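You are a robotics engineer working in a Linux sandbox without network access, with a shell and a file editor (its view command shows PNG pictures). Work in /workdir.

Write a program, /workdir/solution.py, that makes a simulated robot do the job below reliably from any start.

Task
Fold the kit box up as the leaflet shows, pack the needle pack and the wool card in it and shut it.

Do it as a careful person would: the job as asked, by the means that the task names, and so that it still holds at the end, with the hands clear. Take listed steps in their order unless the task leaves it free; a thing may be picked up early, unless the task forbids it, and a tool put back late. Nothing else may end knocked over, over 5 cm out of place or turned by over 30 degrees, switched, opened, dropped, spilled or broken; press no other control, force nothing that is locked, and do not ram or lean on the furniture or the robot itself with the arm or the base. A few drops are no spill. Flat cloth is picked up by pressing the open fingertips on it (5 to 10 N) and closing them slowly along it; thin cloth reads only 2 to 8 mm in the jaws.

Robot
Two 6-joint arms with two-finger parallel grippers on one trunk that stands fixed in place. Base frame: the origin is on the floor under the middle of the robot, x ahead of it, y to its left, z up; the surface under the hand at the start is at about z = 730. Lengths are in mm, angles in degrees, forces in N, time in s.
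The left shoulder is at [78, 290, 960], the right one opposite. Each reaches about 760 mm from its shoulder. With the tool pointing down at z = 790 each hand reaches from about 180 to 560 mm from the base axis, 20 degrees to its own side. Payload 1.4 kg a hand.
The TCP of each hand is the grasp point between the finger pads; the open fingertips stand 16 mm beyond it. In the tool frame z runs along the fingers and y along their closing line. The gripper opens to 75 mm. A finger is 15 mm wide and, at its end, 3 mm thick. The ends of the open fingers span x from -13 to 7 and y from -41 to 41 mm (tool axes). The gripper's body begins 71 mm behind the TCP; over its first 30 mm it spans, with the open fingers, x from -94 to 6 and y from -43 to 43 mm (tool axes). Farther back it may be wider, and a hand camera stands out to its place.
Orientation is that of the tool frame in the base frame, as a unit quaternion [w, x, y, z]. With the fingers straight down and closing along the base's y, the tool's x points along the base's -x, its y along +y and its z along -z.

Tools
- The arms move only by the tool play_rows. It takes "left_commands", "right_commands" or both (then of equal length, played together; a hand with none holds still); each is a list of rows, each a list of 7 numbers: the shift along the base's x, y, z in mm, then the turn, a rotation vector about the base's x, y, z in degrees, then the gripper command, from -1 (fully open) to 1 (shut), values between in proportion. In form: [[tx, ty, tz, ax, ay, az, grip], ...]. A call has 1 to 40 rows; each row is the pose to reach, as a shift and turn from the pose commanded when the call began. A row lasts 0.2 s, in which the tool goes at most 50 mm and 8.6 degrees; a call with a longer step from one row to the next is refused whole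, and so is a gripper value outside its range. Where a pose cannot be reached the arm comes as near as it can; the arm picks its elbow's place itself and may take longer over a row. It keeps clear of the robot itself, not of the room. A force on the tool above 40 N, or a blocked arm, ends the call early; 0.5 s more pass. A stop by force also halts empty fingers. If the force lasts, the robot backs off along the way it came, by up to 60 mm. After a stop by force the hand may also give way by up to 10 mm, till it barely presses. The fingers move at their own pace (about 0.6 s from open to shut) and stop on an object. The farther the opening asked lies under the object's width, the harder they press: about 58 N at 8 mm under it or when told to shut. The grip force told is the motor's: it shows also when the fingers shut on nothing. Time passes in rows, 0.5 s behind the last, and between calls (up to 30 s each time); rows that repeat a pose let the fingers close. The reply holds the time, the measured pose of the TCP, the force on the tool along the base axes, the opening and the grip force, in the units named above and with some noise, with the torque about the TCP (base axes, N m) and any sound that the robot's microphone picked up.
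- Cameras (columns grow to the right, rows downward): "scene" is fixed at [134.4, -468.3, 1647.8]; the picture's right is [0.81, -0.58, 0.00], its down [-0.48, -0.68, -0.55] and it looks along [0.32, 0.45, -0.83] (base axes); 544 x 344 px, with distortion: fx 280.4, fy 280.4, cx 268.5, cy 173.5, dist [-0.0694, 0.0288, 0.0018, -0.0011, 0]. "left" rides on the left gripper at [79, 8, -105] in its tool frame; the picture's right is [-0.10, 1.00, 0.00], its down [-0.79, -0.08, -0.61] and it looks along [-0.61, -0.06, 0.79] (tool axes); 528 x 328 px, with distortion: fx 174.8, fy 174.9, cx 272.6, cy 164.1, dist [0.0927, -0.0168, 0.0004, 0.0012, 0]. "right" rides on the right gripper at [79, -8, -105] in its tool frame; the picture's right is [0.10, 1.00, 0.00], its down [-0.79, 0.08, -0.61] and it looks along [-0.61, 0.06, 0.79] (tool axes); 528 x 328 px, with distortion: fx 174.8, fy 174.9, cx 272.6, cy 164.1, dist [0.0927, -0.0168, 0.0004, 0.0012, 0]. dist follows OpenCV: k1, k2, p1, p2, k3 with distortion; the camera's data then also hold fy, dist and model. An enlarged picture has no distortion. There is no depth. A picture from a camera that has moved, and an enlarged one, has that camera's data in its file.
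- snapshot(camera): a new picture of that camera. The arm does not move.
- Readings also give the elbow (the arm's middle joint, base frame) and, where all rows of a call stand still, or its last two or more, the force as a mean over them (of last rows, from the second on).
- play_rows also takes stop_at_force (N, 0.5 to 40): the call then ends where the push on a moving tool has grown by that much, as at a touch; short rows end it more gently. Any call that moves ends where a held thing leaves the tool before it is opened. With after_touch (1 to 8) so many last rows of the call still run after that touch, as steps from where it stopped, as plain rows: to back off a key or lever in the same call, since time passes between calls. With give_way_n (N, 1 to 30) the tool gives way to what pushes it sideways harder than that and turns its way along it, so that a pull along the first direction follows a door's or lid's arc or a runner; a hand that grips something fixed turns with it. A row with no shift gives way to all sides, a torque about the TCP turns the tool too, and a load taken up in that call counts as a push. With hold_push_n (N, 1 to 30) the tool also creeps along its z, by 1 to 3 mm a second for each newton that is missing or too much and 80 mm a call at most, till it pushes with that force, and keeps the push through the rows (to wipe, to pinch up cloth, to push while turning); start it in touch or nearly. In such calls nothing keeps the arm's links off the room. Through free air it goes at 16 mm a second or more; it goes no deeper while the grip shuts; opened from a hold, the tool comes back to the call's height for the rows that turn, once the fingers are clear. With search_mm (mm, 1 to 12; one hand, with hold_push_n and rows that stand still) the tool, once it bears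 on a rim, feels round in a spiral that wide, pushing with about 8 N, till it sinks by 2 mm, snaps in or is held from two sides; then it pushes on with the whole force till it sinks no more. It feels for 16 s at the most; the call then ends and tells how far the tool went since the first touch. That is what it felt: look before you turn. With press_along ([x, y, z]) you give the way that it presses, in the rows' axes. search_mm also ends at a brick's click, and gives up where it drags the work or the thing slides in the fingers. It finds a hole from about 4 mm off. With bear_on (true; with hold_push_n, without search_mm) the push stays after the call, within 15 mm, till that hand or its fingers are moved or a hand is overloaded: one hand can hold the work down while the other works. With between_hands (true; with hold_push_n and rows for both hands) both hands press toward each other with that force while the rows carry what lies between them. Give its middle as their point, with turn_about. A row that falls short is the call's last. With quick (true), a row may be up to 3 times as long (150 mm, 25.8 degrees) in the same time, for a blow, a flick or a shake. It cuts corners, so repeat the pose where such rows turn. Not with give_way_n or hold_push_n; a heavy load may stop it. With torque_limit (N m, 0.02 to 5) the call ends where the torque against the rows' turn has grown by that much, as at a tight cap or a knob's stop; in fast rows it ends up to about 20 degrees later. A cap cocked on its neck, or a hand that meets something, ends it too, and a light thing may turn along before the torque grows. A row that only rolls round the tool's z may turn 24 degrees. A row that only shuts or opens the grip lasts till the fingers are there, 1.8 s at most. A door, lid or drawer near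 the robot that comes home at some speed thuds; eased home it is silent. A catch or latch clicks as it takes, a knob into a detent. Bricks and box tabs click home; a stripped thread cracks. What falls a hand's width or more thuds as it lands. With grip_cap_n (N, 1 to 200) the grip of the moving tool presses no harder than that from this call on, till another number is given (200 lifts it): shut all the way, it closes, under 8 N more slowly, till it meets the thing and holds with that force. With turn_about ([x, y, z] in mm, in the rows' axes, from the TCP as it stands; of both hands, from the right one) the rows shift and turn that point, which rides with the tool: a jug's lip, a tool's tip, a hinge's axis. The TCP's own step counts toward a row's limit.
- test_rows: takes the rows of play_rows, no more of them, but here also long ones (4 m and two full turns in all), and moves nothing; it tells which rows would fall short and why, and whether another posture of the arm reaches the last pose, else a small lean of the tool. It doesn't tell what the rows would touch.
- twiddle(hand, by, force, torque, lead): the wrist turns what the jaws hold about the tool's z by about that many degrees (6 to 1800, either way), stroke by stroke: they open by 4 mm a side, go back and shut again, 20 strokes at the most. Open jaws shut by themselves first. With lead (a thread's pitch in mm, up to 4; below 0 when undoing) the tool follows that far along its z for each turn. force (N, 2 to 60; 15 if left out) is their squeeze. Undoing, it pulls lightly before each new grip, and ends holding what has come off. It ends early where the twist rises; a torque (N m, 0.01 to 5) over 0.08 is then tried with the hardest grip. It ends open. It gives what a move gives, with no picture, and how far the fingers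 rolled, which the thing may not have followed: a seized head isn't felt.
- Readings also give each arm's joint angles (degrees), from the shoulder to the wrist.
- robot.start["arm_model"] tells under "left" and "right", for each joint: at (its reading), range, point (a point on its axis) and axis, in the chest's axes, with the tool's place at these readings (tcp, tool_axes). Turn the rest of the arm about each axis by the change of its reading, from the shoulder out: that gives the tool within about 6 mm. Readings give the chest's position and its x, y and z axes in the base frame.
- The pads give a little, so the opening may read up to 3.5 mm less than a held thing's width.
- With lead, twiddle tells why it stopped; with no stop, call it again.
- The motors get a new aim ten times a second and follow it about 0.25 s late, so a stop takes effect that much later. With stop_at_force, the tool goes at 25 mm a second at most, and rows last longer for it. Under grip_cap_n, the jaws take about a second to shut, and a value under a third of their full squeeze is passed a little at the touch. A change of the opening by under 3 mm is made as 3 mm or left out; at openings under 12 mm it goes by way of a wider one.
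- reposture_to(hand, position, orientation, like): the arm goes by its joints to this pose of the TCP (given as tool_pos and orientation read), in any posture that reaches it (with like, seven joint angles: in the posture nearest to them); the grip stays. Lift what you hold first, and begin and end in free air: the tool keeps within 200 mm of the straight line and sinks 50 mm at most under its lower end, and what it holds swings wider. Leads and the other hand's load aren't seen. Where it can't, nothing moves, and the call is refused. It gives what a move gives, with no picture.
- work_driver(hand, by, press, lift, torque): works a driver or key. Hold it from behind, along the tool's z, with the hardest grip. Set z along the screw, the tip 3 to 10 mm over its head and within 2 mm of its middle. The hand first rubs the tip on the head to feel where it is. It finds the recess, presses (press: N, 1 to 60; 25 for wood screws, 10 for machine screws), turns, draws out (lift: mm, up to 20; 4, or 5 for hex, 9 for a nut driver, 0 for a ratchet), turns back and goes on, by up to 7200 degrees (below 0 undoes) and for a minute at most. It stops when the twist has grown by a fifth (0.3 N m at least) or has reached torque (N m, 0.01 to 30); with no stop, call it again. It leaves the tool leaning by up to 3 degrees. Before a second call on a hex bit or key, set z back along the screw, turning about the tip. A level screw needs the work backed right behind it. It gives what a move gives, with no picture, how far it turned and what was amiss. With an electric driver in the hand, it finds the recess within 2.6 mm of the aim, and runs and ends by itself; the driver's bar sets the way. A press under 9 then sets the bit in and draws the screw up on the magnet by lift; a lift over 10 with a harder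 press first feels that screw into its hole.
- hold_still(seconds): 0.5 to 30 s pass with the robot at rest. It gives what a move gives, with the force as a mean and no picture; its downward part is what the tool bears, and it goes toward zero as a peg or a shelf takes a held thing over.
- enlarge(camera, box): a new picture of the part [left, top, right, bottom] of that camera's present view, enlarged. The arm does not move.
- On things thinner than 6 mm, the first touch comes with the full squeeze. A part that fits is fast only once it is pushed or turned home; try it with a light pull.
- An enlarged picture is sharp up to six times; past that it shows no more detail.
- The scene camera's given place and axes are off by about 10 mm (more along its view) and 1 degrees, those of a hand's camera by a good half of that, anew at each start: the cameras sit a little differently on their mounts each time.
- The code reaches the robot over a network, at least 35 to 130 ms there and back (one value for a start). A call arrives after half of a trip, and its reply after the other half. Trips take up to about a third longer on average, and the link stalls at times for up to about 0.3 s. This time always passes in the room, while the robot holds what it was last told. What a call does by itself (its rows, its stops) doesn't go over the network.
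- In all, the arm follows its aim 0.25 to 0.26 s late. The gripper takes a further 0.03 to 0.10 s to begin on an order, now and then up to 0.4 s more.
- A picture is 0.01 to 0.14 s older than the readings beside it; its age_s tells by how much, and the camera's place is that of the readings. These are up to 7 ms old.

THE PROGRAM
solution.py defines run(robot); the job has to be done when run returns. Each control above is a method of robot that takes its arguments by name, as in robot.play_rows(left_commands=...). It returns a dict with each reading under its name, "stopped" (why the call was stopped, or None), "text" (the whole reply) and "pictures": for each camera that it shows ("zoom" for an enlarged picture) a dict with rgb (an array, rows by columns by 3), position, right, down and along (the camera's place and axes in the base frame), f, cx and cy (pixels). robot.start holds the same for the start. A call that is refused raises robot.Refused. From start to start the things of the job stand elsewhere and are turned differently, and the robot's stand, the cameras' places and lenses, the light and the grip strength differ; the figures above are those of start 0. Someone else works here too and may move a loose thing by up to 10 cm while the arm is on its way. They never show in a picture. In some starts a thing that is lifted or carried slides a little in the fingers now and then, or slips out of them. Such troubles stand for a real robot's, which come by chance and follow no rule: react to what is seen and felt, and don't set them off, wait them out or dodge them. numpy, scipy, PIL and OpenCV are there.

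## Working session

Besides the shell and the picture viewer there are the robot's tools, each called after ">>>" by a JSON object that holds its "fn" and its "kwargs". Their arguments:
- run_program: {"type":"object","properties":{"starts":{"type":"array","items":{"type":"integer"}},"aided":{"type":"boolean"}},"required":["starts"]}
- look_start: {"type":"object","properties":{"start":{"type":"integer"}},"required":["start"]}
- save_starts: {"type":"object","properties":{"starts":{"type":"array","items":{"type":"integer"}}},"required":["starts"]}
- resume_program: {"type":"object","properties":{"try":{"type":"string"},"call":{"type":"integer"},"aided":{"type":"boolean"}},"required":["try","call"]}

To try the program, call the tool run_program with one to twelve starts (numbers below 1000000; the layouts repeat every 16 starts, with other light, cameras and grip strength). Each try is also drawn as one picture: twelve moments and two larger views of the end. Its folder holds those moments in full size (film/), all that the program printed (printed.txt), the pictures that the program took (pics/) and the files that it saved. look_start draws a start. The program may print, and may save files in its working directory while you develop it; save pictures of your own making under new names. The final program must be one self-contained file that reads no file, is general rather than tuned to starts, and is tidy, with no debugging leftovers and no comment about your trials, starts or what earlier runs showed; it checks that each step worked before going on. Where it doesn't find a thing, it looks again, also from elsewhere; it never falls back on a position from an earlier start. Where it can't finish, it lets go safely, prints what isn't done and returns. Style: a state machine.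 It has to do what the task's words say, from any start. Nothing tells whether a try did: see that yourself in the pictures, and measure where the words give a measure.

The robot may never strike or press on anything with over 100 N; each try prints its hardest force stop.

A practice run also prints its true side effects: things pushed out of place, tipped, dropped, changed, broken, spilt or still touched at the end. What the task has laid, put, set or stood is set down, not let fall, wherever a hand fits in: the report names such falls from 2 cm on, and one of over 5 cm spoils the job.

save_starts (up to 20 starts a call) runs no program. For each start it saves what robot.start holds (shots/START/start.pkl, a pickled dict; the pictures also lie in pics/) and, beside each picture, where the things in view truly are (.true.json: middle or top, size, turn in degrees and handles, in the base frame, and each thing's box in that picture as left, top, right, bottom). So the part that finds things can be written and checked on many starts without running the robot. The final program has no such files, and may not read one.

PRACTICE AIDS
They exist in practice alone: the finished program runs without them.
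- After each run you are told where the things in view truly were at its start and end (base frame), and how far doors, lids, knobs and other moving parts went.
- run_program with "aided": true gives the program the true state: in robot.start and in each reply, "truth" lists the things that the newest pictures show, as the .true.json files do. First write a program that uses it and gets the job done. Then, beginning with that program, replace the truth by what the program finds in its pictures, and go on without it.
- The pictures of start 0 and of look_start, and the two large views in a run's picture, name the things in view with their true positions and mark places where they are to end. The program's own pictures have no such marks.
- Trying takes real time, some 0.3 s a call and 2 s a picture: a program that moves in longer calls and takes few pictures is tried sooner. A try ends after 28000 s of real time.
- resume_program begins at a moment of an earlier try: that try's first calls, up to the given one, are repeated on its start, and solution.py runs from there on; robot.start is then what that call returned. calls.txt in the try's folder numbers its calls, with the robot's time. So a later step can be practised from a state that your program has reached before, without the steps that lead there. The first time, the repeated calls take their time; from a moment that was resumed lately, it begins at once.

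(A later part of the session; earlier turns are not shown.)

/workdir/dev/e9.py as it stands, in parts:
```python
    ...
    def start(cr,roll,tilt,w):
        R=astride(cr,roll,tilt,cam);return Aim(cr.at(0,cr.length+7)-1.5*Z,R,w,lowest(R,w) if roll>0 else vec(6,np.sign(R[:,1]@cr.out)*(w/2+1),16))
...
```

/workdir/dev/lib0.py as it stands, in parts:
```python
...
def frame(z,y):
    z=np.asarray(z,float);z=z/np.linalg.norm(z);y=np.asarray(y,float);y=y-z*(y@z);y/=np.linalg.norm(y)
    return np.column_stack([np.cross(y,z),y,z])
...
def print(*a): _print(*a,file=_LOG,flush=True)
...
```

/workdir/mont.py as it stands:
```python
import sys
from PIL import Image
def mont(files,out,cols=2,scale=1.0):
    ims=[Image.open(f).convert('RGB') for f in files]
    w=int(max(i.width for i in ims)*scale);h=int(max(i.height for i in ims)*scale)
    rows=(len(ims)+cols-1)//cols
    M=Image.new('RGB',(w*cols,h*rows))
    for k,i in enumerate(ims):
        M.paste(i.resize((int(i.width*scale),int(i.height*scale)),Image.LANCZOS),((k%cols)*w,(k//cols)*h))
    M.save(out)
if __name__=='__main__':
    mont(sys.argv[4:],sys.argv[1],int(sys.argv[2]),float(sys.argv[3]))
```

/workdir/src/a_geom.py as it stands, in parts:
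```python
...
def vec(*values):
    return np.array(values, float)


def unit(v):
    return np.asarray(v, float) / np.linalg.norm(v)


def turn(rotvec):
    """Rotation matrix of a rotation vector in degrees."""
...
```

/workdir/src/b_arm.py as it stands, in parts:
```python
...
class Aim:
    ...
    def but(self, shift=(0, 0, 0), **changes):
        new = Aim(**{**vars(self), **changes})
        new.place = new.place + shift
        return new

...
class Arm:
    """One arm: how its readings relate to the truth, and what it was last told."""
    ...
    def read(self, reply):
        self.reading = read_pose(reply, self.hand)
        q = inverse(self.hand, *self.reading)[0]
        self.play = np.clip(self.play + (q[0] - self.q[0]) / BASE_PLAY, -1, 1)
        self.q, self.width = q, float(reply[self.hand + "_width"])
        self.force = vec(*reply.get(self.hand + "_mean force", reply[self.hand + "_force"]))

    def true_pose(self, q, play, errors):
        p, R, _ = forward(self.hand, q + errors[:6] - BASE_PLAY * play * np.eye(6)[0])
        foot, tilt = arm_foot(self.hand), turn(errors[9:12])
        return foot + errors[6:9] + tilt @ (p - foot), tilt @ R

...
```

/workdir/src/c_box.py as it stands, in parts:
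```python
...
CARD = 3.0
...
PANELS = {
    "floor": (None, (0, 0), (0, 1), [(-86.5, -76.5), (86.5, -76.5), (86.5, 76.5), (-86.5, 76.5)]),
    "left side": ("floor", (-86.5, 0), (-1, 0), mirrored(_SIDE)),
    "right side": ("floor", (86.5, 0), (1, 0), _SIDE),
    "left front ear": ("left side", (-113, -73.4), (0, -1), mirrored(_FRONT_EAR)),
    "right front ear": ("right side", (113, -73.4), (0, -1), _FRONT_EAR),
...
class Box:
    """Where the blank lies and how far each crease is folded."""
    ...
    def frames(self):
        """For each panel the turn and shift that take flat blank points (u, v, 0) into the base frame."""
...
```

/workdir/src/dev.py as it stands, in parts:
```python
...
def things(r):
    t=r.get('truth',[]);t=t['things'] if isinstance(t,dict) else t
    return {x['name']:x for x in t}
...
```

```bash
cd /workdir && python3 mont.py v/a.png 4 0.72 $(for i in 0 1 2 3 4 5 6 7 8 9 10 11 12 13 14 15; do echo shots/$i/pics/*scene.png; done); python3 mont.py v/b.png 4 0.72 $(for i in 0 1 2 3 4 5 6 7 8 9 10 11 12 13 14 15; do echo shots/$i/pics/*left.png; done); ls dev; python3 - <<'E'
import pickle,json,glob
for i in range(16):
    s=pickle.load(open(f'/workdir/shots/{i}/start.pkl','rb'));p=s['pictures']['scene']
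    T={}
    for f in glob.glob(f'/workdir/shots/{i}/pics/*.true.json'):
        t=json.load(open(f));T.update({x['name']:x for x in(t['things'] if isinstance(t,dict) else t)})
    print(i,[round(v) for v in p['position']],p['rgb'].shape[:2],round(p['f']),[round(v) for v in s['left_tool_pos']],[round(v) for v in s['right_tool_pos']],{n[:9]:(*[round(v) for v in x.get('centre',x.get('top'))[:2]],round(x.get('yaw',0))) for n,x in T.items() if not n.startswith('kit box ')})
E
```

```text
common.py
e1.py
e10.py
e11.py
e12.py
e13.py
e14.py
e15.py
e16.py
e17.py
e18.py
e19.py
e2.py
e20.py
e21.py
e22.py
e23.py
e24.py
e25.py
e26.py
e27.py
e28.py
e29.py
e3.py
e30.py
e31.py
e32.py
e33.py
e34.py
e35.py
e36.py
e37.py
e38.py
e39.py
e4.py
e40.py
e41.py
e42.py
e5.py
e6.py
e7.py
e8.py
e9.py
kin.py
lib0.py
model0.py
plan.py
0 [134, -468, 1648] (344, 544) 280 [301, 144, 1009] [353, -496, 942] {'kit box': (518, 38, 3), 'needle pa': (576, -267, -43), 'wool card': (592, 423, 131), 'thread re': (627, -540, -90), 'yellow t-': (515, -810, 0)}
1 [-42, 897, 1593] (344, 544) 434 [312, 116, 943] [267, -457, 974] {'kit box': (404, 8, 32), 'needle pa': (506, -290, -146), 'wool card': (445, 330, -92)}
2 [-8, 354, 1644] (344, 544) 388 [286, 424, 966] [285, -568, 944] {'kit box': (402, -105, 17), 'needle pa': (501, -377, -116), 'wool card': (514, 271, -162), 'thread re': (527, -640, -90), 'yellow t-': (415, -910, 0)}
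3 [-178, -1578, 2311] (344, 544) 434 [309, 123, 973] [252, -481, 988] {'kit box': (504, -41, 141), 'needle pa': (508, -380, -32), 'wool card': (542, 315, 175)}
4 [228, 742, 1455] (344, 544) 373 [303, 140, 1018] [280, -440, 971] {'kit box': (415, 18, 20), 'needle pa': (502, -238, 60), 'wool card': (431, 401, 16), 'thread re': (527, -540, -90)}
5 [164, -424, 1697] (344, 544) 381 [231, 606, 945] [393, -416, 938] {'kit box': (406, 194, 174), 'needle pa': (484, -218, 29), 'wool card': (430, 486, 71), 'thread re': (527, -440, -90), 'yellow t-': (415, -710, 0)}
6 [46, 89, 2098] (344, 544) 434 [204, 523, 1002] [270, -45, 987] {'kit box': (375, 128, -3), 'needle pa': (472, -206, -117), 'wool card': (490, 497, -166)}
7 [96, -1017, 1541] (344, 544) 434 [308, 132, 1006] [306, -132, 982] {'kit box': (437, -26, -3), 'needle pa': (560, -330, 102), 'wool card': (488, 358, -7)}
8 [34, 490, 1634] (344, 544) 434 [250, 480, 976] [345, -501, 945] {'kit box': (512, 70, -173), 'needle pa': (659, -326, 150), 'wool card': (578, 352, -74), 'thread re': (677, -540, -90), 'yellow t-': (565, -810, 0)}
9 [136, 962, 1108] (344, 544) 427 [316, 238, 943] [267, -67, 992] {'kit box': (368, 71, 35), 'needle pa': (400, -234, -7), 'wool card': (466, 472, 154)}
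10 [388, -846, 1353] (344, 544) 414 [358, 165, 944] [265, -457, 1005] {'kit box': (463, -15, -11), 'needle pa': (587, -294, -75), 'wool card': (600, 351, -35)}
11 [213, 763, 1332] (344, 544) 340 [259, 92, 1006] [365, -150, 943] {'kit box': (416, -19, 19), 'needle pa': (476, -303, 166), 'wool card': (447, 360, -44)}
12 [400, -687, 1605] (344, 544) 364 [251, 483, 983] [346, -504, 944] {'kit box': (426, 23, 11), 'needle pa': (486, -282, 149), 'wool card': (454, 383, 6), 'thread re': (577, -540, -90), 'yellow t-': (465, -810, 0)}
13 [-6, 805, 1254] (344, 544) 434 [338, 520, 944] [347, -188, 943] {'kit box': (437, -40, -7), 'needle pa': (436, -327, -57), 'wool card': (612, 381, -78)}
14 [162, 985, 1566] (344, 544) 434 [320, 102, 944] [302, -142, 966] {'kit box': (452, -86, -27), 'needle pa': (579, -345, -76), 'wool card': (528, 324, 37)}
15 [66, 706, 1358] (344, 544) 422 [386, 198, 944] [263, -69, 988] {'kit box': (443, 50, -23), 'needle pa': (490, -221, -45), 'wool card': (515, 435, -1)}
```

View /workdir/v/a.png

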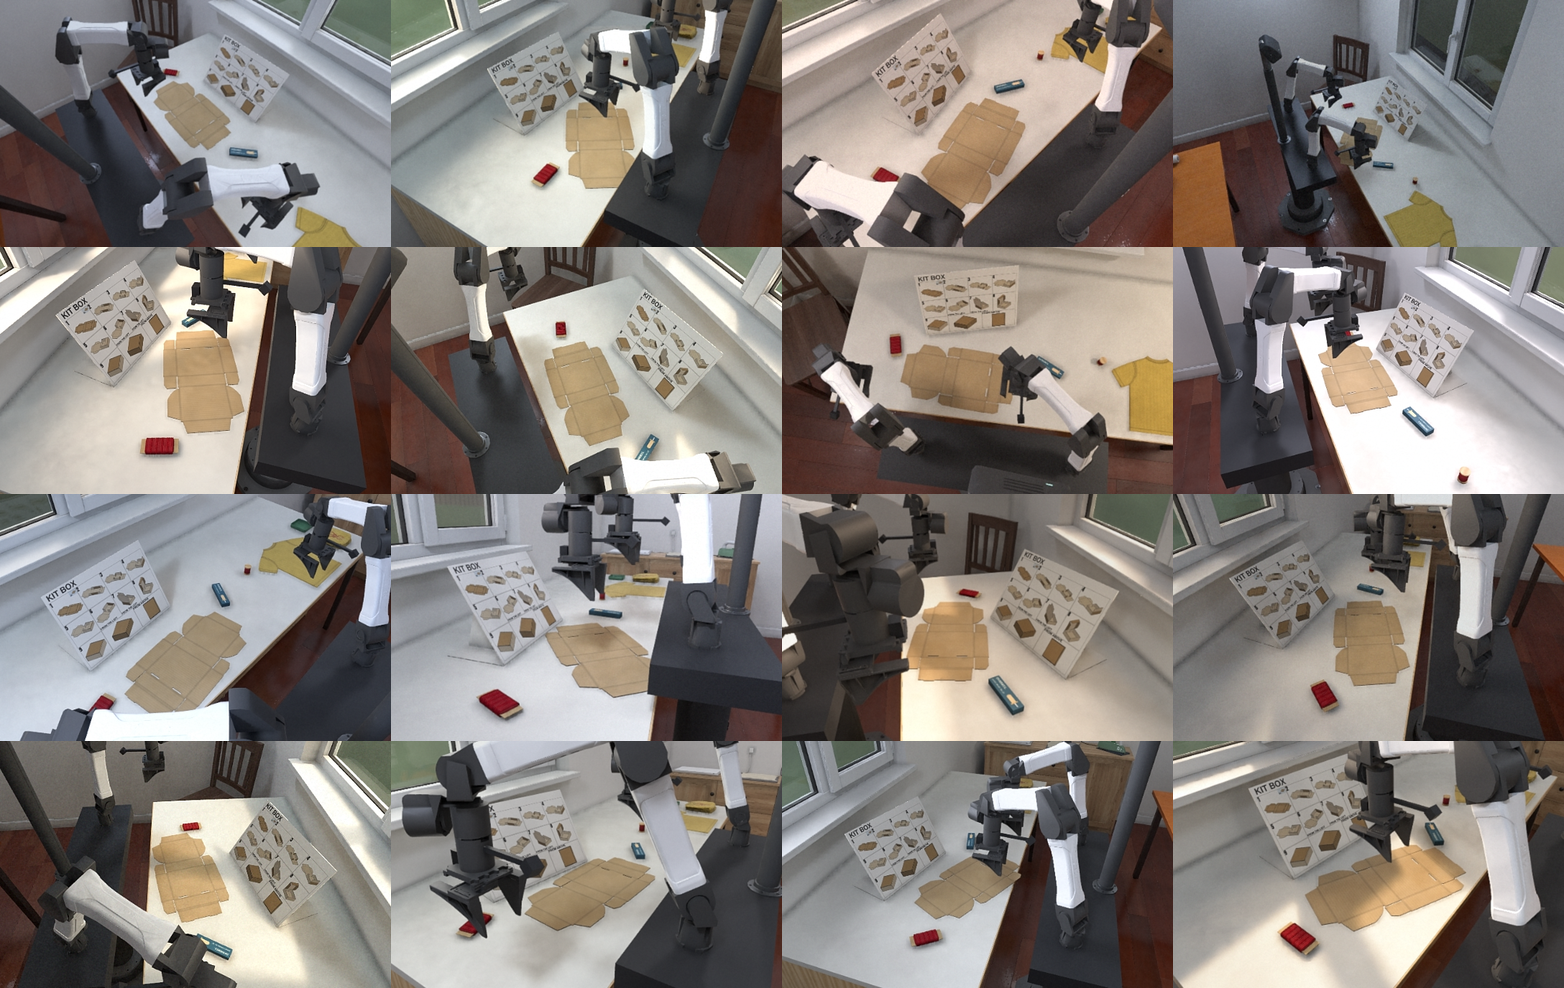

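View /workdir/v/b.png

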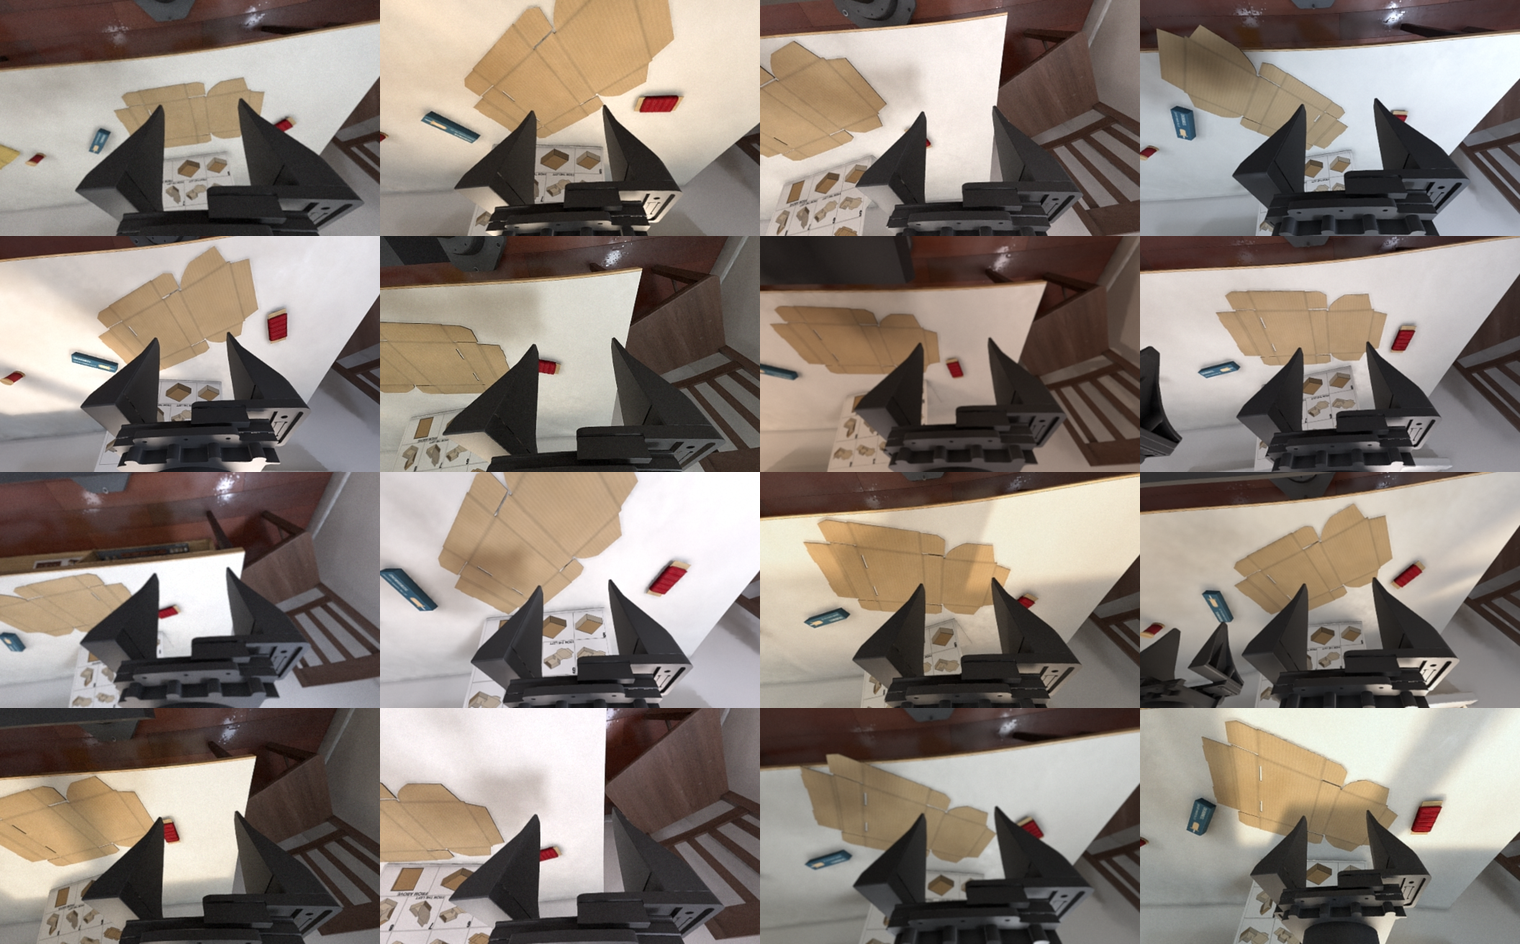

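```bash
cd /workdir && for f in e20 e21 e33 e34; do echo "## $f"; cat dev/$f.py; done; grep -l "right{" dev/e*.py; grep -l "02d" dev/e*.py; sed -E "s/\[ +/[/g; s/ +/ /g" runs/038_start15/log.txt | cut -c1-200 | tail -22;  sed -E "s/ (lbe|rbe)=[-0-9.]+//g; s/\[ +/[/g; s/ +/ /g" runs/052_start15/log.txt | cut -c1-200
```

```text
## e20
def run(robot):
    b=Hands(robot);box=again(b,'030_start15/s0');h='left';o='right'
    names=('right side','left side');sh=25*box.back
    ways=[b.sweep_way(box.flap(n,sh),box.back,140) for n in names];log([b.arms[h].room(w) for w in ways])
    b.travel(h,ways[0][0].but(40*Z),TABLE+80)
    b.press(o,b.best_hold(o,[box.place(0,-150,3)],ways[0]+ways[1]),12)
    for n in names:
        box=true_box(b,box);f=box.flap(n,sh);way=b.sweep_way(f,box.back,140)
        b.travel(h,way[0].but(10*f.out),TABLE+70);b.settle(h,within=2)
        for i in(0,5,10): b.move(h,*way[i:i+5],stride=10);rep(b,h,'sweep')
        last=b.sweep_way(f,box.back,148)[-1]
        for F in(12,18,24):
            b.move(h,last.but(force=-F*(Z+.22*f.out)));b.wait(3);rep(b,h,f'press {F}')
        b.move(h,*[w.but(force=w.force*.6) for w in way[:4:-1]],way[4].but(12*f.out,force=(0,0,0)),stride=15);b.lift(h,40);log('free',tstr(b.reply))
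    b.lift(o,60);save_state(b,'sides')
    zoomat(b,box.place(0,0,30),150,'z0')
## e21
def run(robot):
    b=Hands(robot);box=again(b,'037_start15/sides')
    for h,end,v in(('left','back',-140),('right','front',190)):
        box=true_box(b,box);names=[f'{s} {end} ear' for s in('left','right')]
        ways=[b.ear_way(h,box,n) for n in names];log([(b.arms[h].room(w),w[0].width) for w in ways])
        b.travel(h,ways[0][0].but(50*Z),TABLE+80)
        b.press(other(h),b.best_hold(other(h),[box.place(0,v,3)],ways[0]+ways[1]),10)
        for n in names:
            box=true_box(b,box);b.fold_ear(h,b.ear_way(h,box,n),5)
        b.lift(other(h),80)
    save_state(b,'ears')
    h='right';o='left';sh=-20*box.away;side=-box.away
    for r in(33,36):
        box=true_box(b,box);f=box.flap('inner wall',sh);ok=b.prise(h,f,side,0,max(f.angle,0),r);log(ok,tstr(b.reply))
        if MOCK: box.angles['inner wall']=20
    box=true_box(b,box);f=box.flap('inner wall',sh);s=f.angle+30;way=b.pull_way(box,sh,20,s)
    b.press(o,b.best_hold(o,[box.place(x,45,3) for x in(-15,0,15)],way),15)
    d=b.seize(h,f,side,0,f.angle,s,20);way=b.pull_way(box,sh,d,s)
    for i in(0,4,8): b.move(h,*way[i:i+4],stride=12);rep(b,h,'pull')
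    b.wait(4);b.move(h,*[w.but(force=w.force*k) for w,k in zip(way[10:5:-1],(.7,.5,.3,.1,0))]);rep(b,h,'eased')
    b.let_go(h,36);b.press(o,b.best_hold(o,[box.place(0,170,3)],way),15);save_state(b,'pulled')
    if MOCK: box=box.but({'front wall':50,'inner wall':20})
    box=true_box(b,box);carry,squeeze=b.roll_over(box,sh)
    b.travel(h,carry[0].but(-15*box.back));b.settle(h,within=2)
    b.move(h,*carry,stride=10);rep(b,h,'carry')
    for i in range(5):
        b.move(h,squeeze[i],stride=5,swing=4,grip_cap_n=20);rep(b,h,f'squeeze{i}')
    b.grip(h,0);rep(b,h,'shut');b.grip(h,0,cap=200);rep(b,h,'hard');save_state(b,'squeezed')
    zoomat(b,box.place(0,-60,30),100,'z0')
## e33
def run(robot):
    b=Hands(robot);box=again(b,'038_start15/pulled')
    h='right';o='left';sh=-5*box.away;side=-box.away
    if MOCK: box=box.but({'front wall':50,'inner wall':20})
    fw,iw=box.angles['front wall'],box.angles['inner wall'];f=box.flap('front wall',sh);s=fw+.87*iw
    def deep(slope,w=0,d=1,F=0): return Aim(f.at(fw,51),astride(f,90-slope,15,side),w,TIP-d*Z,F*-Z)
    b.travel(h,deep(s,28).but(66*f.radial(s)));b.settle(h,within=2)
    b.move(h,deep(s,28),stride=15);b.settle(h,within=1.2);b.grip(h,0,cap=40);rep(b,h,'deep')
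    for a in(90,110,130):
        b.move(h,deep(a,F=4));rep(b,h,f'twist{a}')
    b.wait(2);snap(b,'right','c0');b.move(h,deep(100,F=1));b.let_go(h,26,65);save_state(b,'topped')
    sh=-20*box.away;box=true_box(b,box)
    if MOCK: box=box.but({'wall top':40,'inner wall':10})
    rest,wt,iw=[box.angles[n] for n in('front wall','wall top','inner wall')];way=[]
    for front,t,i,push in((rest,wt,iw,0),(65,wt+3,iw+2,1),(78,wt+8,iw+4,2),(88,wt+15,iw+8,2.5),(88,wt+25,iw+15,3),(88,82,iw+25,3.5),(88,92,50,4)):
        f=box.but({'front wall':front,'wall top':t,'inner wall':i}).flap('inner wall',sh)
        R=astride(f,40,0,side);way.append(Aim(f.at(f.angle,28)-1.5*f.normal(f.angle),R,46,fingertip(R,box.back,48),push*f.normal(f.angle)))
    f=box.flap('front wall',sh)
    def cup(z,w,lean,push,down):
        R=astride(f,lean,0,side);return Aim(f.at(90,z-1.5)-1.5*box.back,R,w,fingertip(R,-box.back,w),force=push*box.back-down*Z)
    b.lift(o,80);b.press(o,b.best_hold(o,[box.place(x,50,3) for x in(-15,0,15)],way+[cup(12,20,0,0,0)]),16)
    b.travel(h,way[0].but(-15*box.back));b.settle(h,within=2)
    for i,w in enumerate(way):
        b.work(h,w)
        if i>2: rep(b,h,'carry')
    save_state(b,'carried');snap(b,'right','c1')
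    for z,w,lean,H in((32,50,28,4.5),(30,47,15,4.5),(24,43,4,4),(17,37,0,3),(12,29,0,2)): b.work(h,cup(z,w,lean,H,1.5),grip_cap_n=25);rep(b,h,'squeeze')
    b.work(h,cup(11,20,0,2,0));b.work(h,cup(11,10,0,1,0).but(width=0),grip_cap_n=200);rep(b,h,'58N')
    b.work(h,cup(9,10,0,1,3).but(width=0),grip_cap_n=5);b.wait(1);rep(b,h,'5N')
    b.work(h,cup(11,10,0,0,0).but(width=30),grip_cap_n=200);b.let_go(h,30,65);b.lift(o,80);save_state(b,'locked');log(tstr(b.reply))
## e34
def run(robot):
    b=Hands(robot);box=again(b,'052_start15/locked')
    b.press('right',Aim(box.place(0,-73,55),leaning(-box.away,0),0),12);b.wait(1);rep(b,'right','top');b.lift('right',60);b.travel('right',Aim(vec(300,-250,880),leaning(-X,0),40))
    h='left'
    for name,side,sh,end in(('right lid wing',box.back,0*X,160),('left lid wing',box.back,0*X,160),('lid flap',-box.away,0*X,115)):
        box=true_box(b,box);f=box.flap(name,sh)
        ratchet(b,h,f,side,0,0,18,(33,33),(16,12))
        box=true_box(b,box)
        if MOCK: box.angles[name]=35
        if box.angles[name]<20: continue
        close_fold(b,h,box.flap(name,sh),side,0,box.angles[name],end,33)
    save_state(b,'winged')
dev/e4.py
True [378, 15, 731] 1.0 t0 iw=14.5 lbe=83.4 lfe=83.6 rbe=83.7 rfe=84.6
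rolled from 46.5 r at [-20. -132.2 -0.9] miss [-0. -1.3 3.6] [-0.4 -0.1 0.1] F [-1.2 -1.2 26.6] w 44.6 | [378, 15, 732] 1.0 t0 iw=51.6 lbe=83.4 lfe=83.6 rbe=83.7 rfe=104.0
True [379, 25, 732] 3.0 t0 iw=25.0 lbe=83.4 lfe=83.6 rbe=83.7 rfe=84.6
hold left 28 [-15. 45. 3.] [0.2 -0.5 -0.9]
closed r at [-20. -155.4 24.3] miss [-0. -10. -14.1] [-3.7 0.1 0. ] F [0.4 -0.6 1.5] w 2.3 | [378, 25, 731] 3.0 t0 iw=45.0 lbe=83.4 lfe=83.6 ls=86.3 rbe=83.7 rfe=84.5 rs=91.8 wt=4.5
seized 20 r at [-20.4 -151.3 27.9] miss [0.4 1.3 -3.7] [-0.2 0. 0.3] F [0.9 -3.7 1.8] w 2.3 | [378, 25, 731] 3.0 t0 iw=46.4 lbe=83.4 lfe=83.6 ls=86.3 rbe=83.7 rfe=84.5 rs=91.8 wt=7.7
pull r at [-20.8 -126.7 29.7] miss [0.8 0.7 0.7] [-0.3 0.3 0.3] F [-1.3 -3.5 -2.2] w 2.3 | [378, 26, 731] 2.0 t0 fw=23.7 iw=38.3 lbe=83.4 lfe=83.6 ls=86.3 rbe=83.7 rfe=85.0 rs=90.4 wt=7.9
pull r at [-20.8 -102. 54.8] miss [0.8 -2.8 -3.1] [-0.9 0.4 0.3] F [-1.5 -4.4 -0.7] w 2.3 | [378, 26, 731] 2.0 t0 fw=59.3 iw=23.2 lbe=83.4 lfe=85.4 ls=85.9 rbe=83.7 rfe=87.3 rs=89.1
pull r at [-20.8 -70.6 62.7] miss [0.8 -5.2 -3.2] [-1.5 0.7 0.2] F [-0.2 -6.1 0.3] w 2.3 | [378, 26, 731] 2.0 t0 fw=90.5 iw=10.8 lbe=83.3 lfe=90.2 ls=85.9 rbe=83.7 rfe=90.1 rs=89.1
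eased r at [-20.4 -111. 49.4] miss [0.4 -0.2 -1.9] [-0.2 0.9 0.1] F [0.3 0.6 0.5] w 2.3 | [377, 27, 731] 2.0 t0 fw=49.4 iw=29.5 lbe=83.3 lfe=84.9 ls=85.9 rbe=83.7 rfe=86.4 rs=89.1
 free [377, 27, 731] 2.0 t0 fw=49.4 iw=25.8 lbe=83.3 lfe=84.9 ls=85.9 rbe=83.7 rfe=86.4 rs=89.1
hold left 69 [0. 170. 3.] [0.1 -0.3 -1. ]
STATE pulled t 504.0
carry r at [-24.6 -86.3 36.2] miss [4.6 4.9 0.9] [0.1 -1.2 0.5] F [-1.2 -7.7 3.4] w 41.9 | [363, 47, 733] 2.0 t1 fw=90.8 iw=33.3 lbe=79.6 lfe=96.7 ls=85.8 rbe=83.6 rfe=97.5 wt=9.9
squeeze0 r at [-24.1 -71. 49.2] miss [4.1 3.9 -1.3] [-0. -1.5 0.2] F [-1.1 -7.6 5.2] w 37.6 | [363, 49, 731] 2.0 t0 fw=90.8 iw=33.3 lbe=79.6 lfe=96.7 ls=85.7 rbe=83.6 rfe=97.7 wt=9.6
squeeze1 r at [-23.7 -67.8 52.3] miss [3.7 0.2 -9.2] [-1.9 -1.9 -0. ] F [-1.5 -9.4 10.6] w 31.4 | [363, 49, 731] 2.0 t0 fw=91.2 iw=40.2 lbe=79.6 lfe=103.5 ls=85.5 rbe=83.6 rfe=106.6 wt=15.5
squeeze2 r at [-23.9 -64.2 55.7] miss [3.9 -5.6 -16.9] [-3. -1.4 0. ] F [-2.7 -9.4 10.8] w 23.4 | [363, 49, 731] 2.0 t0 fw=91.2 iw=41.3 lbe=79.6 lfe=103.6 ls=85.3 rbe=83.6 rfe=107.4 wt=22.7
squeeze3 r at [-23.6 -58.5 55.9] miss [3.7 -14.2 -20.4] [-4. -0.9 0.2] F [-2.5 -7.4 10.3] w 17.2 | [363, 49, 731] 2.0 t0 fw=91.2 iw=41.3 lbe=79.6 lfe=102.6 ls=85.3 rbe=83.6 rfe=106.9 wt=44.1
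squeeze4 r at [-23.5 -54.7 56.1] miss [3.5 -20.5 -22.1] [-5. -0.9 -0.2] F [-2.6 -5.9 10.4] w 8.9 | [363, 49, 731] 2.0 t0 fw=91.1 iw=41.0 lbe=79.6 lfe=100.0 ls=85.2 rbe=83.6 rfe=104.0 wt=46.0
shut r at [-23. -51.1 57. ] miss [3. -24.1 -23. ] [-5.3 -0.7 -0. ] F [-2.5 -5.4 10.7] w 0.0 | [363, 49, 731] 2.0 t0 fw=90.9 iw=36.2 lbe=79.6 lfe=97.8 ls=85.2 rbe=83.6 rfe=101.2 wt=46.1
hard r at [-22.9 -51. 57. ] miss [2.9 -24.1 -23. ] [-5.3 -0.7 -0.1] F [-2.3 -6. 10.2] w 0.0 | [363, 49, 731] 2.0 t0 fw=90.9 iw=36.2 lbe=79.6 lfe=97.8 ls=85.2 rbe=83.6 rfe=101.2 wt=46.1
STATE squeezed t 517.3
deep r at [-3. -105.8 43.9] miss [-2. -5. -4.6] [-1.3 0.1 0. ] F [-1.2 0.6 -0.4] w 2.6 | [366, 35, 732] 2.0 t0 fw=56.2 iw=5.8 lfe=84.9 rfe=86.9 wt=8.2
twist90 r at [-3.5 -98.4 47. ] miss [-1.5 -12.3 -7.7] [-3.2 0.1 -0.1] F [-0.5 -1.1 8.2] w 2.6 | [366, 35, 731] 2.0 t0 fw=65.9 iw=8.6 lfe=86.4 rfe=87.7 wt=14.2
twist110 r at [-3.6 -97.3 48. ] miss [-1.4 -13.4 -8.7] [-2.7 0.1 0.1] F [-0.4 -0.4 9.3] w 2.6 | [366, 35, 731] 2.0 t0 fw=66.1 iw=8.8 lfe=86.5 ls=85.9 rfe=87.7 wt=34.3
twist130 r at [-4.6 -109.9 41.5] miss [-0.4 -0.8 -2.2] [-0.8 -0.1 0.4] F [-1.7 -2. 4.8] w 2.6 | [366, 35, 731] 2.0 t0 fw=47.7 iw=8.7 lfe=84.9 ls=85.9 rfe=85.9 wt=74.1
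 free [366, 35, 732] 2.0 t0 fw=42.3 iw=16.5 lfe=84.9 rfe=85.2 wt=40.7
STATE topped t 523.2
hold left 26 [-0. 50. 3.] [-0.1 -0.5 -0.9]
carry r at [-19.4 -48.5 60. ] miss [-0.6 2.9 3.9] [0.7 0. 0.2] F [-0.7 -1.1 2.2] w 45.5 | [366, 35, 731] 2.0 t0 fw=84.8 iw=29.4 lfe=88.9 ls=85.9 rfe=89.1 rs=88.1 wt=58.7
carry r at [-19.5 -46.5 51.2] miss [-0.5 2.6 3.3] [0.8 0.1 0.3] F [0.6 -0.6 3.4] w 45.5 | [366, 35, 731] 2.0 t0 fw=86.4 iw=34.9 lfe=89.5 ls=86.2 rfe=89.3 rs=88.1 wt=68.5
carry r at [-19.2 -49.2 39.3] miss [-0.8 2.5 1. ] [0.7 0.4 0.4] F [-0.4 1. 4.5] w 45.9 | [366, 35, 731] 2.0 t0 fw=87.0 iw=40.8 lfe=89.4 ls=88.3 rfe=89.4 rs=88.3 wt=83.4
carry r at [-19. -51.5 34. ] miss [-1. -0.6 -2.1] [-0.6 0.1 0.4] F [1.7 2.1 4.6] w 45.9 | [366, 35, 731] 2.0 t0 fw=87.6 iw=46.3 lfe=89.4 ls=89.0 rfe=89.4 rs=89.0 wt=88.6
STATE carried t 540.9
squeeze r at [-20.5 -75.8 25.6] miss [0.5 -2.2 6.4] [-0.8 -0. -0.3] F [0.6 -2.3 -2. ] w 50.2 | [366, 35, 731] 2.0 t0 fw=89.9 iw=32.4 lfe=89.6 ls=89.0 rfe=89.6 rs=89.0 wt=67.5
NOTE stopped in row 2 (right hand): the held thing left the tool; the commanded pose is now the measured one []
squeeze r at [-21.1 -75. 31.1] miss [1.1 -3. -1.1] [-1.1 -0.4 -0.3] F [-2.9 -5.2 1.5] w 46.9 | [366, 35, 731] 2.0 t0 fw=90.5 iw=32.2 lfe=90.0 ls=89.0 rfe=90.0 rs=89.0 wt=73.7
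squeeze r at [-21.4 -74.8 30.8] miss [1.4 -3.2 -6.8] [-1.1 -0.5 -0.1] F [-2.1 -6. 3.9] w 43.2 | [366, 35, 731] 2.0 t0 fw=90.5 iw=36.0 lfe=90.0 ls=89.0 rfe=90.0 rs=89.0 wt=82.4
squeeze r at [-21.3 -75.2 27.1] miss [1.3 -2.8 -10.1] [-0.6 -0.5 0.2] F [-1.6 -4.7 4.2] w 37.3 | [366, 35, 731] 2.0 t0 fw=90.5 iw=41.8 lfe=90.0 ls=89.2 rfe=90.0 rs=89.2 wt=89.0
NOTE stopped in row 1 (right hand): the held thing left the tool; the commanded pose is now the measured one []
squeeze r at [-21.6 -75.7 19.5] miss [1.6 -2.3 -7.5] [-0.5 -0.2 -0.4] F [-0.8 -1.9 6.2] w 28.1 | [365, 35, 731] 2.0 t0 fw=90.5 iw=50.7 lfe=90.0 ls=90.0 rfe=90.0 rs=90.0 wt=97.6
58N r at [-21.2 -73.1 19.5] miss [1.2 -4.9 -8.5] [-1.7 -0.4 -0.1] F [-1. -3.1 4.9] w 14.2 | [366, 35, 731] 2.0 t0 fw=90.0 iw=95.3 lfe=89.6 ls=90.0 rfe=89.6 rs=90.0 wt=74.2
5N r at [-20.8 -76.7 17.3] miss [0.8 -1.3 -8.3] [-0.9 0. -0.3] F [0.3 -0.9 9.7] w 8.9 | [365, 35, 731] 2.0 t0 fw=89.7 iw=101.6 lfe=89.6 ls=89.2 rfe=89.6 rs=89.2 wt=78.8
 free [365, 35, 731] 2.0 t0 fw=89.6 iw=100.0 lfe=89.6 ls=89.2 rfe=89.6 rs=89.2 wt=79.1
STATE locked t 558.6
[365, 35, 731] 2.0 t0 fw=89.5 iw=99.9 lfe=89.6 ls=89.2 rfe=89.6 rs=89.2 wt=79.2
```

```bash
cd /workdir && cat > src/d_see.py <<'E'


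# ---------------------------------------------------------------- seeing

def _rim():
    """Points round every panel: panel number, place, and the outward normal, on the flat blank."""
    rows = []
    for index, (_, _, _, outline) in enumerate(PANELS.values()):
        corners = vec(*outline)
        sense = np.sign(cv2.contourArea(corners.astype("f4"), True))
        for a, b in zip(corners, np.roll(corners, -1, 0)):
            count, (du, dv) = int(np.linalg.norm(b - a) / 5) + 1, unit(b - a) * sense
            rows += [(index, *(a + (b - a) * i / count), 0, dv * (i > 0), -du * (i > 0), 0) for i in range(count)]
    rows = vec(*rows)
    return rows[:, 0].astype(int), rows[:, 1:4], rows[:, 4:]


RIM_PANEL, RIM, RIM_NORMAL = _rim()
FINGER = vec((7, 0, 17), (-7, 0, 17), (7, 4, 17), (-7, 4, 17), (-58, 0, -28), (-58, 14, -28), (7, 28, -48),
             (-62, 28, -48), (7, 0, -72), (-95, 0, -72), (-95, 30, -72), (7, 30, -72))


def rim_of(box):
    """The rim points in space, their outward normals and the normals of their panels."""
    R, t = (np.array(part)[RIM_PANEL] for part in zip(*box.frames().values()))
    return np.einsum("nij,nj->ni", R, RIM) + t, np.einsum("nij,nj->ni", R, RIM_NORMAL), R[:, :, 2]


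class View:
    """A picture of a hand camera, freed of distortion, with the arm's reading at that moment."""

    def __init__(self, arm, picture):
        self.arm, self.q, self.play = arm, arm.q, arm.play
        p, R = arm.reading
        self.mount = (R.T @ (picture["position"] - p),
                      R.T @ np.column_stack([picture[axis] for axis in ("right", "down", "along")]))
        self.f, self.centre = picture["f"], vec(picture["cx"], picture["cy"])
        given, plain = (vec((self.f, 0, self.centre[0]), (0, fy, self.centre[1]), (0, 0, 1))
                        for fy in (picture.get("fy", self.f), self.f))
        source = cv2.GaussianBlur(picture["rgb"].astype("f4"), (0, 0), 0.6)
        maps = cv2.initUndistortRectifyMap(given, vec(*picture.get("dist", np.zeros(5))), None, plain,
                                           source.shape[1::-1], cv2.CV_32FC1)
        rgb = cv2.remap(source, *maps, cv2.INTER_LINEAR, borderValue=(np.nan,) * 3)
        hidden = np.isnan(rgb[..., 0]).astype("u1")
        for side in (1, -1):
            finger = self.pixels((FINGER + (0, arm.width / 2, 0)) * (1, side, 1), self.mounted(arm.errors))
            cv2.fillConvexPoly(hidden, cv2.convexHull(finger.astype("i4")), 1)
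        body = self.pixels(vec(*[(x, y, -66) for x in (7, -95) for y in (60, -60)]), self.mounted(arm.errors))
        cv2.fillConvexPoly(hidden, cv2.convexHull(body.astype("i4")), 1)
        self.open = cv2.dilate(hidden, np.ones((7, 7))) == 0
        self.rgb = np.nan_to_num(rgb) + 3
        self.sort_colours()

    def sort_colours(self):
        """Balance the colours on the white table, and mark what is table, card, wool and needle pack."""
        light = self.rgb.mean(2)
        grey = self.open & (np.ptp(self.rgb, axis=2) < 0.3 * light) & (light > 0.5 * np.percentile(light, 95))
        white = np.median(self.rgb[grey], axis=0) if grey.sum() > 500 else np.full(3, 200.0)
        red, green, blue = np.moveaxis(self.rgb / white, 2, 0)
        self.light = (red + green + blue) / 3
        self.tint = (red - blue) / (3 * self.light)
        self.table = self.open & (self.light > 0.4) & (self.tint < 0.11) & (self.tint > -0.09)
        self.card = self.open & (self.light > 0.22) & (self.tint > 0.14) & (green > 0.64 * red) & (green < 0.92 * red)
        self.things = {"wool card": self.open & (red > 0.15) & (np.maximum(green, blue) < 0.42 * red),
                       "needle pack": self.open & (green > 0.13) & (red < 0.62 * np.minimum(green, blue))}

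    def mounted(self, errors):
        return self.mount[0] + errors[12:15], turn(errors[15:]) @ self.mount[1]

    def camera(self, errors=None):
        """The camera's place and axes in the base frame."""
        errors = self.arm.errors if errors is None else errors
        (p, R), (place, axes) = self.arm.true_pose(self.q, self.play, errors), self.mounted(errors)
        return p + R @ place, R @ axes

    def pixels(self, points, camera):
        local = (points - camera[0]) @ camera[1]
        return local[..., :2] / np.maximum(local[..., 2:], 3) * self.f + self.centre

    def on_plane(self, pixels, height, camera):
        rays = np.column_stack([(pixels - self.centre) / self.f, np.ones(len(pixels))]) @ camera[1].T
        return camera[0] + rays * (height - camera[0][2]) / np.minimum(rays[:, 2:], -0.05)

    @staticmethod
    def sample(image, pixels, order=0):
        return map_coordinates(image, [pixels[..., 1], pixels[..., 0]], order=order)

    def drawn(self, box, camera, scale=1):
        """Where the box would show in this picture."""
        points, _, normals = rim_of(box)
        image = np.zeros([scale * n for n in self.open.shape], "u1")
        for face in (-CARD / 2, CARD / 2):
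            corners = (((self.pixels(points + face * normals, camera) + 0.5) * scale - 0.5) * 8).astype("i4")
            for outline in np.split(corners, np.flatnonzero(np.diff(RIM_PANEL)) + 1):
                cv2.fillPoly(image, [outline], 1, shift=3)
        return image.view(bool)

    def mismatch(self, box, camera):
        drawn = self.drawn(box, camera)
        return np.count_nonzero(drawn & self.table) - np.count_nonzero(drawn & self.card)

    def edges(self, box, camera, reach):
        """Seek the box's outline near where it should be: rim points in view, their faces, finds and normals."""
        points, outward, normals = rim_of(box)
        along = np.cross(normals, outward)
        across = np.cross(along, points - camera[0])
        across *= np.sign((across * outward).sum(1))[:, None]
        faces = CARD / 2 * np.sign((across * normals).sum(1))
        points = points + faces[:, None] * normals
        at = self.pixels(points, camera)
        normal = (self.pixels(points + along, camera) - at)[:, ::-1] * (1, -1)
        normal *= np.sign((normal * (self.pixels(points + 1e-2 * across, camera) - at)).sum(1))[:, None]
        normal /= np.linalg.norm(normal, axis=1)[:, None] + 1e-9
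        drawn, seen = self.drawn(box, camera, 3), outward.any(1) & ((points - camera[0]) @ camera[1][:, 2] > 20)
        for step in (1, 2.5, 4):
            seen &= ~self.sample(drawn, (at + step * normal + 0.5) * 3 - 0.5)
        for step in (-3, 3):
            seen &= self.sample(self.open, at + step * normal)
        seen &= self.sample(self.table | self.card, at + 3.5 * normal)
        at, normal, steps = at[seen], normal[seen], np.arange(-reach - 1.5, reach + 1.6, 0.5)
        line = at[:, None] + steps[:, None] * normal[:, None]
        tint, light = self.sample(self.tint, line, 1), self.sample(self.light * self.open, line, 1)
        drop = (tint[:, :-4] - tint[:, 4:]) * (light[:, 4:] > 0.33) * (light[:, :-4] > 0.12)
        best = drop[:, 1:-1].argmax(1) + 1
        before, peak, after = (drop[np.arange(len(best)), best + i] for i in (-1, 0, 1))
        offset = steps[best + 2] + 0.25 * (before - after) / np.minimum(before - 2 * peak + after, -1e-6)
        offset[(peak < 0.035) | (abs(offset) > reach + 0.5)] = np.nan
        return np.flatnonzero(seen), faces[seen], at + offset[:, None] * normal, normal


class Fit:
    """The box laid into views. Unknowns: a shift and turn of the cameras, the box's place, and crease angles."""

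    def __init__(self, views, box, creases=(), place=(10, 10, 4), camera=(0, 0)):
        self.views, self.prior, self.names = views, box, list(creases)
        self.cameras = [view.camera() for view in views]
        self.spread = vec(*np.repeat(camera, 3), *place, *[creases[name] for name in self.names])
        self.free = np.flatnonzero(self.spread)
        self.values = np.zeros(len(self.spread))
        self.doubt, self.share, self.count = {}, 0.0, 0

    def model(self, values):
        old = self.prior
        box = Box(*(vec(old.x, old.y, old.yaw) + values[6:9]), old.angles)
        return (box.but({name: old.angles[name] + value for name, value in zip(self.names, values[9:])}),
                [(place + values[:3], turn(values[3:6]) @ axes) for place, axes in self.cameras])

    @property
    def box(self):
        return self.model(self.values)[0]

    def cost(self, values):
        box, cameras = self.model(values)
        return (sum(view.mismatch(box, camera) for view, camera in zip(self.views, cameras))
                + 8 * np.sum((values[self.free] / self.spread[self.free]) ** 2))

    def search(self, steps=(1, 0.5, 0.25)):
        """Match areas: scan each crease, then creep downhill in steps that are shares of each spread."""
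        axes = np.diag(self.spread)
        for share in steps:
            best = self.cost(self.values)
            for _ in range(12):
                start = best
                for i in self.free:
                    moves = np.linspace(-2.5, 2.5, 21) if i > 8 and share == 1 else (-share, share)
                    trials = [self.values + move * axes[i] for move in moves]
                    costs = [self.cost(trial) for trial in trials]
                    if min(costs) < best:
                        best, self.values = min(costs), trials[np.argmin(costs)]
                if best > start - 3:
                    break
        return self

    def misses(self, values, finds):
        box, cameras = self.model(values)
        points, _, normals = rim_of(box)
        return np.concatenate([((view.pixels(points[i] + faces[:, None] * normals[i], camera) - found) * normal).sum(1)
                               for view, camera, (i, faces, found, normal) in zip(self.views, cameras, finds)])

    def refine(self, reaches=(8, 5, 3, 2, 2)):
        """Match edges. Notes the share of the outline that was found, and the doubt left in each angle."""
        free, axes = self.free, np.eye(len(self.spread))
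        stiffness = np.diag(3 / self.spread[free] ** 2)
        for reach in reaches:
            box, cameras = self.model(self.values)
            finds = [view.edges(box, camera, reach) for view, camera in zip(self.views, cameras)]
            miss = self.misses(self.values, finds)
            slopes = np.nan_to_num([self.misses(self.values + 0.01 * axes[i], finds) - miss for i in free]).T / 0.01
            for _ in range(4):
                weight = np.nan_to_num(1 / (1 + (miss / max(0.6, reach / 4)) ** 2))
                normal = slopes.T @ (slopes * weight[:, None]) + stiffness
                step = -np.linalg.solve(normal, slopes.T @ np.nan_to_num(weight * miss) + stiffness @ self.values[free])
                self.values[free] += step
                miss = miss + slopes @ step
        self.count = np.count_nonzero(abs(miss) < 1.2)
        self.share = self.count / max(len(miss), 1)
        self.doubt = dict(zip(np.array(["camera"] * 6 + ["x", "y", "yaw"] + self.names)[free],
                              np.sqrt(3 * np.diag(np.linalg.inv(normal)))))
        return self
E
cat > dev/vt.py <<'E'
import pickle,json,glob,time,sys
from PIL import Image
for f in('a_geom','b_arm','c_box','d_see'): exec(open(f'/workdir/src/{f}.py').read())
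np.set_printoptions(precision=1,suppress=True,linewidth=200)
def load(i):
    s=pickle.load(open(f'/workdir/shots/{i}/start.pkl','rb'));T={}
    for f in glob.glob(f'/workdir/shots/{i}/pics/*.true.json'):
        t=json.load(open(f));T.update({x['name']:x for x in(t['things'] if isinstance(t,dict) else t)})
    return s,T
def paint(v,box=None,cam=None,classes=True,k=1):
    im=np.clip(v.rgb,0,255).astype('u1')
    if classes:
        im=im//2
        for m,c in((v.table,(60,60,127)),(v.card,(0,127,0)),(v.things['wool card'],(127,0,127)),(v.things['needle pack'],(0,127,127)),(~v.open,(60,0,0))): im[m]+=np.array(c,'u1')
    im=cv2.resize(im,None,fx=k,fy=k,interpolation=cv2.INTER_CUBIC)
    if box:
        d=v.drawn(box,cam or v.camera(),k).astype('u1');im[(cv2.dilate(d,np.ones((3,3)))-d)>0]=(255,255,0) if classes else (0,0,255)
    return im
def sheet(ims,cols,name='a',scale=1):
    ims=ims+[0*ims[0]]*(-len(ims)%cols);a=np.vstack([np.hstack(ims[i:i+cols]) for i in range(0,len(ims),cols)])
    Image.fromarray(cv2.resize(a,None,fx=scale,fy=scale,interpolation=cv2.INTER_AREA)).save(f'/workdir/v/{name}.png')
E
cat > t8.py <<'E'
exec(open('dev/vt.py').read())
ims=[]
for i in range(16):
    s,T=load(i);k=T['kit box'];box=Box(*k['centre'][:2],k['yaw']);h='left'
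    v=View(Arm(h,s),s['pictures'][h]);t=time.time();f=Fit([v],box,place=(0,0,0),camera=(10,3)).search().refine()
    b,c=f.model(f.values);d=v.drawn(b,c[0]);er=cv2.erode(d.astype('u1'),np.ones((5,5)))>0
    print(i,f.values[:6],round(f.share,2),f.count,round(time.time()-t,1),np.percentile(v.tint[er&v.open],[2,50,98])*100,[round(x,3) for x in s['pictures'][h]['dist'][:2]],v.f)
    ims.append(paint(v,b,c[0]))
sheet(ims,4,scale=.75)
E
python3 t8.py; nproc
```

```text
0 [  5.   -1.1 -14.6   1.6  -0.2  -0.4] 1.0 197 0.1 [10.  11.5 12.4] [np.float64(0.093), np.float64(-0.017)] 174.8
1 [ -9.6  -4.5 -11.3  -1.1  -4.1   2.2] 1.0 197 0.1 [10.7 11.8 14.2] [np.float64(0.093), np.float64(-0.017)] 174.8
2 [ 0.7 -5.2  4.1  1.7  1.9 -0.4] 1.0 179 0.1 [11.4 12.9 14.6] [np.float64(0.093), np.float64(-0.017)] 174.8
3 [ 6.4  4.8  3.8  2.2 -2.8  5.6] 0.21 34 0.1 [ 1.2 12.  19.5] [np.float64(0.093), np.float64(-0.017)] 174.8
4 [ 8.7  4.9  1.8  2.3  1.8 -0.5] 1.0 238 0.1 [10.5 12.5 14.7] [np.float64(0.093), np.float64(-0.017)] 174.8
5 [ 2.8  1.6 -9.2  0.2 -0.6  1.4] 1.0 134 0.1 [10.5 11.9 13.9] [np.float64(0.093), np.float64(-0.017)] 174.8
6 [-4.  -1.   1.1 -1.7 -1.1  2.8] 1.0 230 0.1 [11.6 13.3 15.1] [np.float64(0.093), np.float64(-0.017)] 174.8
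7 [-15.1  -6.4  -3.6   1.5  -2.8   1.9] 1.0 235 0.1 [10.5 12.4 13.4] [np.float64(0.093), np.float64(-0.017)] 174.8
8 [ 0.7 -3.3  2.2 -1.9 -0.7 -1.5] 0.1 10 0.1 [-1.6 11.1 12. ] [np.float64(0.093), np.float64(-0.017)] 174.8
9 [-3.4  7.1 -0.8  0.5  0.7 -2.7] 0.99 170 0.1 [10.4 11.4 14.8] [np.float64(0.093), np.float64(-0.017)] 174.8
10 [-4.7 -3.7 -6.2  0.8 -0.5  0.8] 1.0 225 0.1 [12.1 13.8 15.3] [np.float64(0.093), np.float64(-0.017)] 174.8
11 [ 0.2 -5.  -4.8  5.5 -0.3  0.3] 1.0 223 0.1 [10.1 12.  12.8] [np.float64(0.093), np.float64(-0.017)] 174.8
12 [-4.  -3.7 -5.7  2.  -0.9  0.7] 1.0 154 0.1 [11.4 13.7 16.3] [np.float64(0.093), np.float64(-0.017)] 174.8
13 [ 3.9  0.8 -7.8  1.  -0.9 -1.7] 1.0 139 0.1 [11.2 12.7 14.7] [np.float64(0.093), np.float64(-0.017)] 174.8
14 [ 3.8 -4.5 -7.7  1.6 -0.7  1. ] 0.97 189 0.1 [10.7 12.4 13.6] [np.float64(0.093), np.float64(-0.017)] 174.8
15 [-7.5  5.6 16.6 -1.7  2.6  1.9] 1.0 229 0.1 [10.4 14.6 17.1] [np.float64(0.093), np.float64(-0.017)] 174.8
2
```

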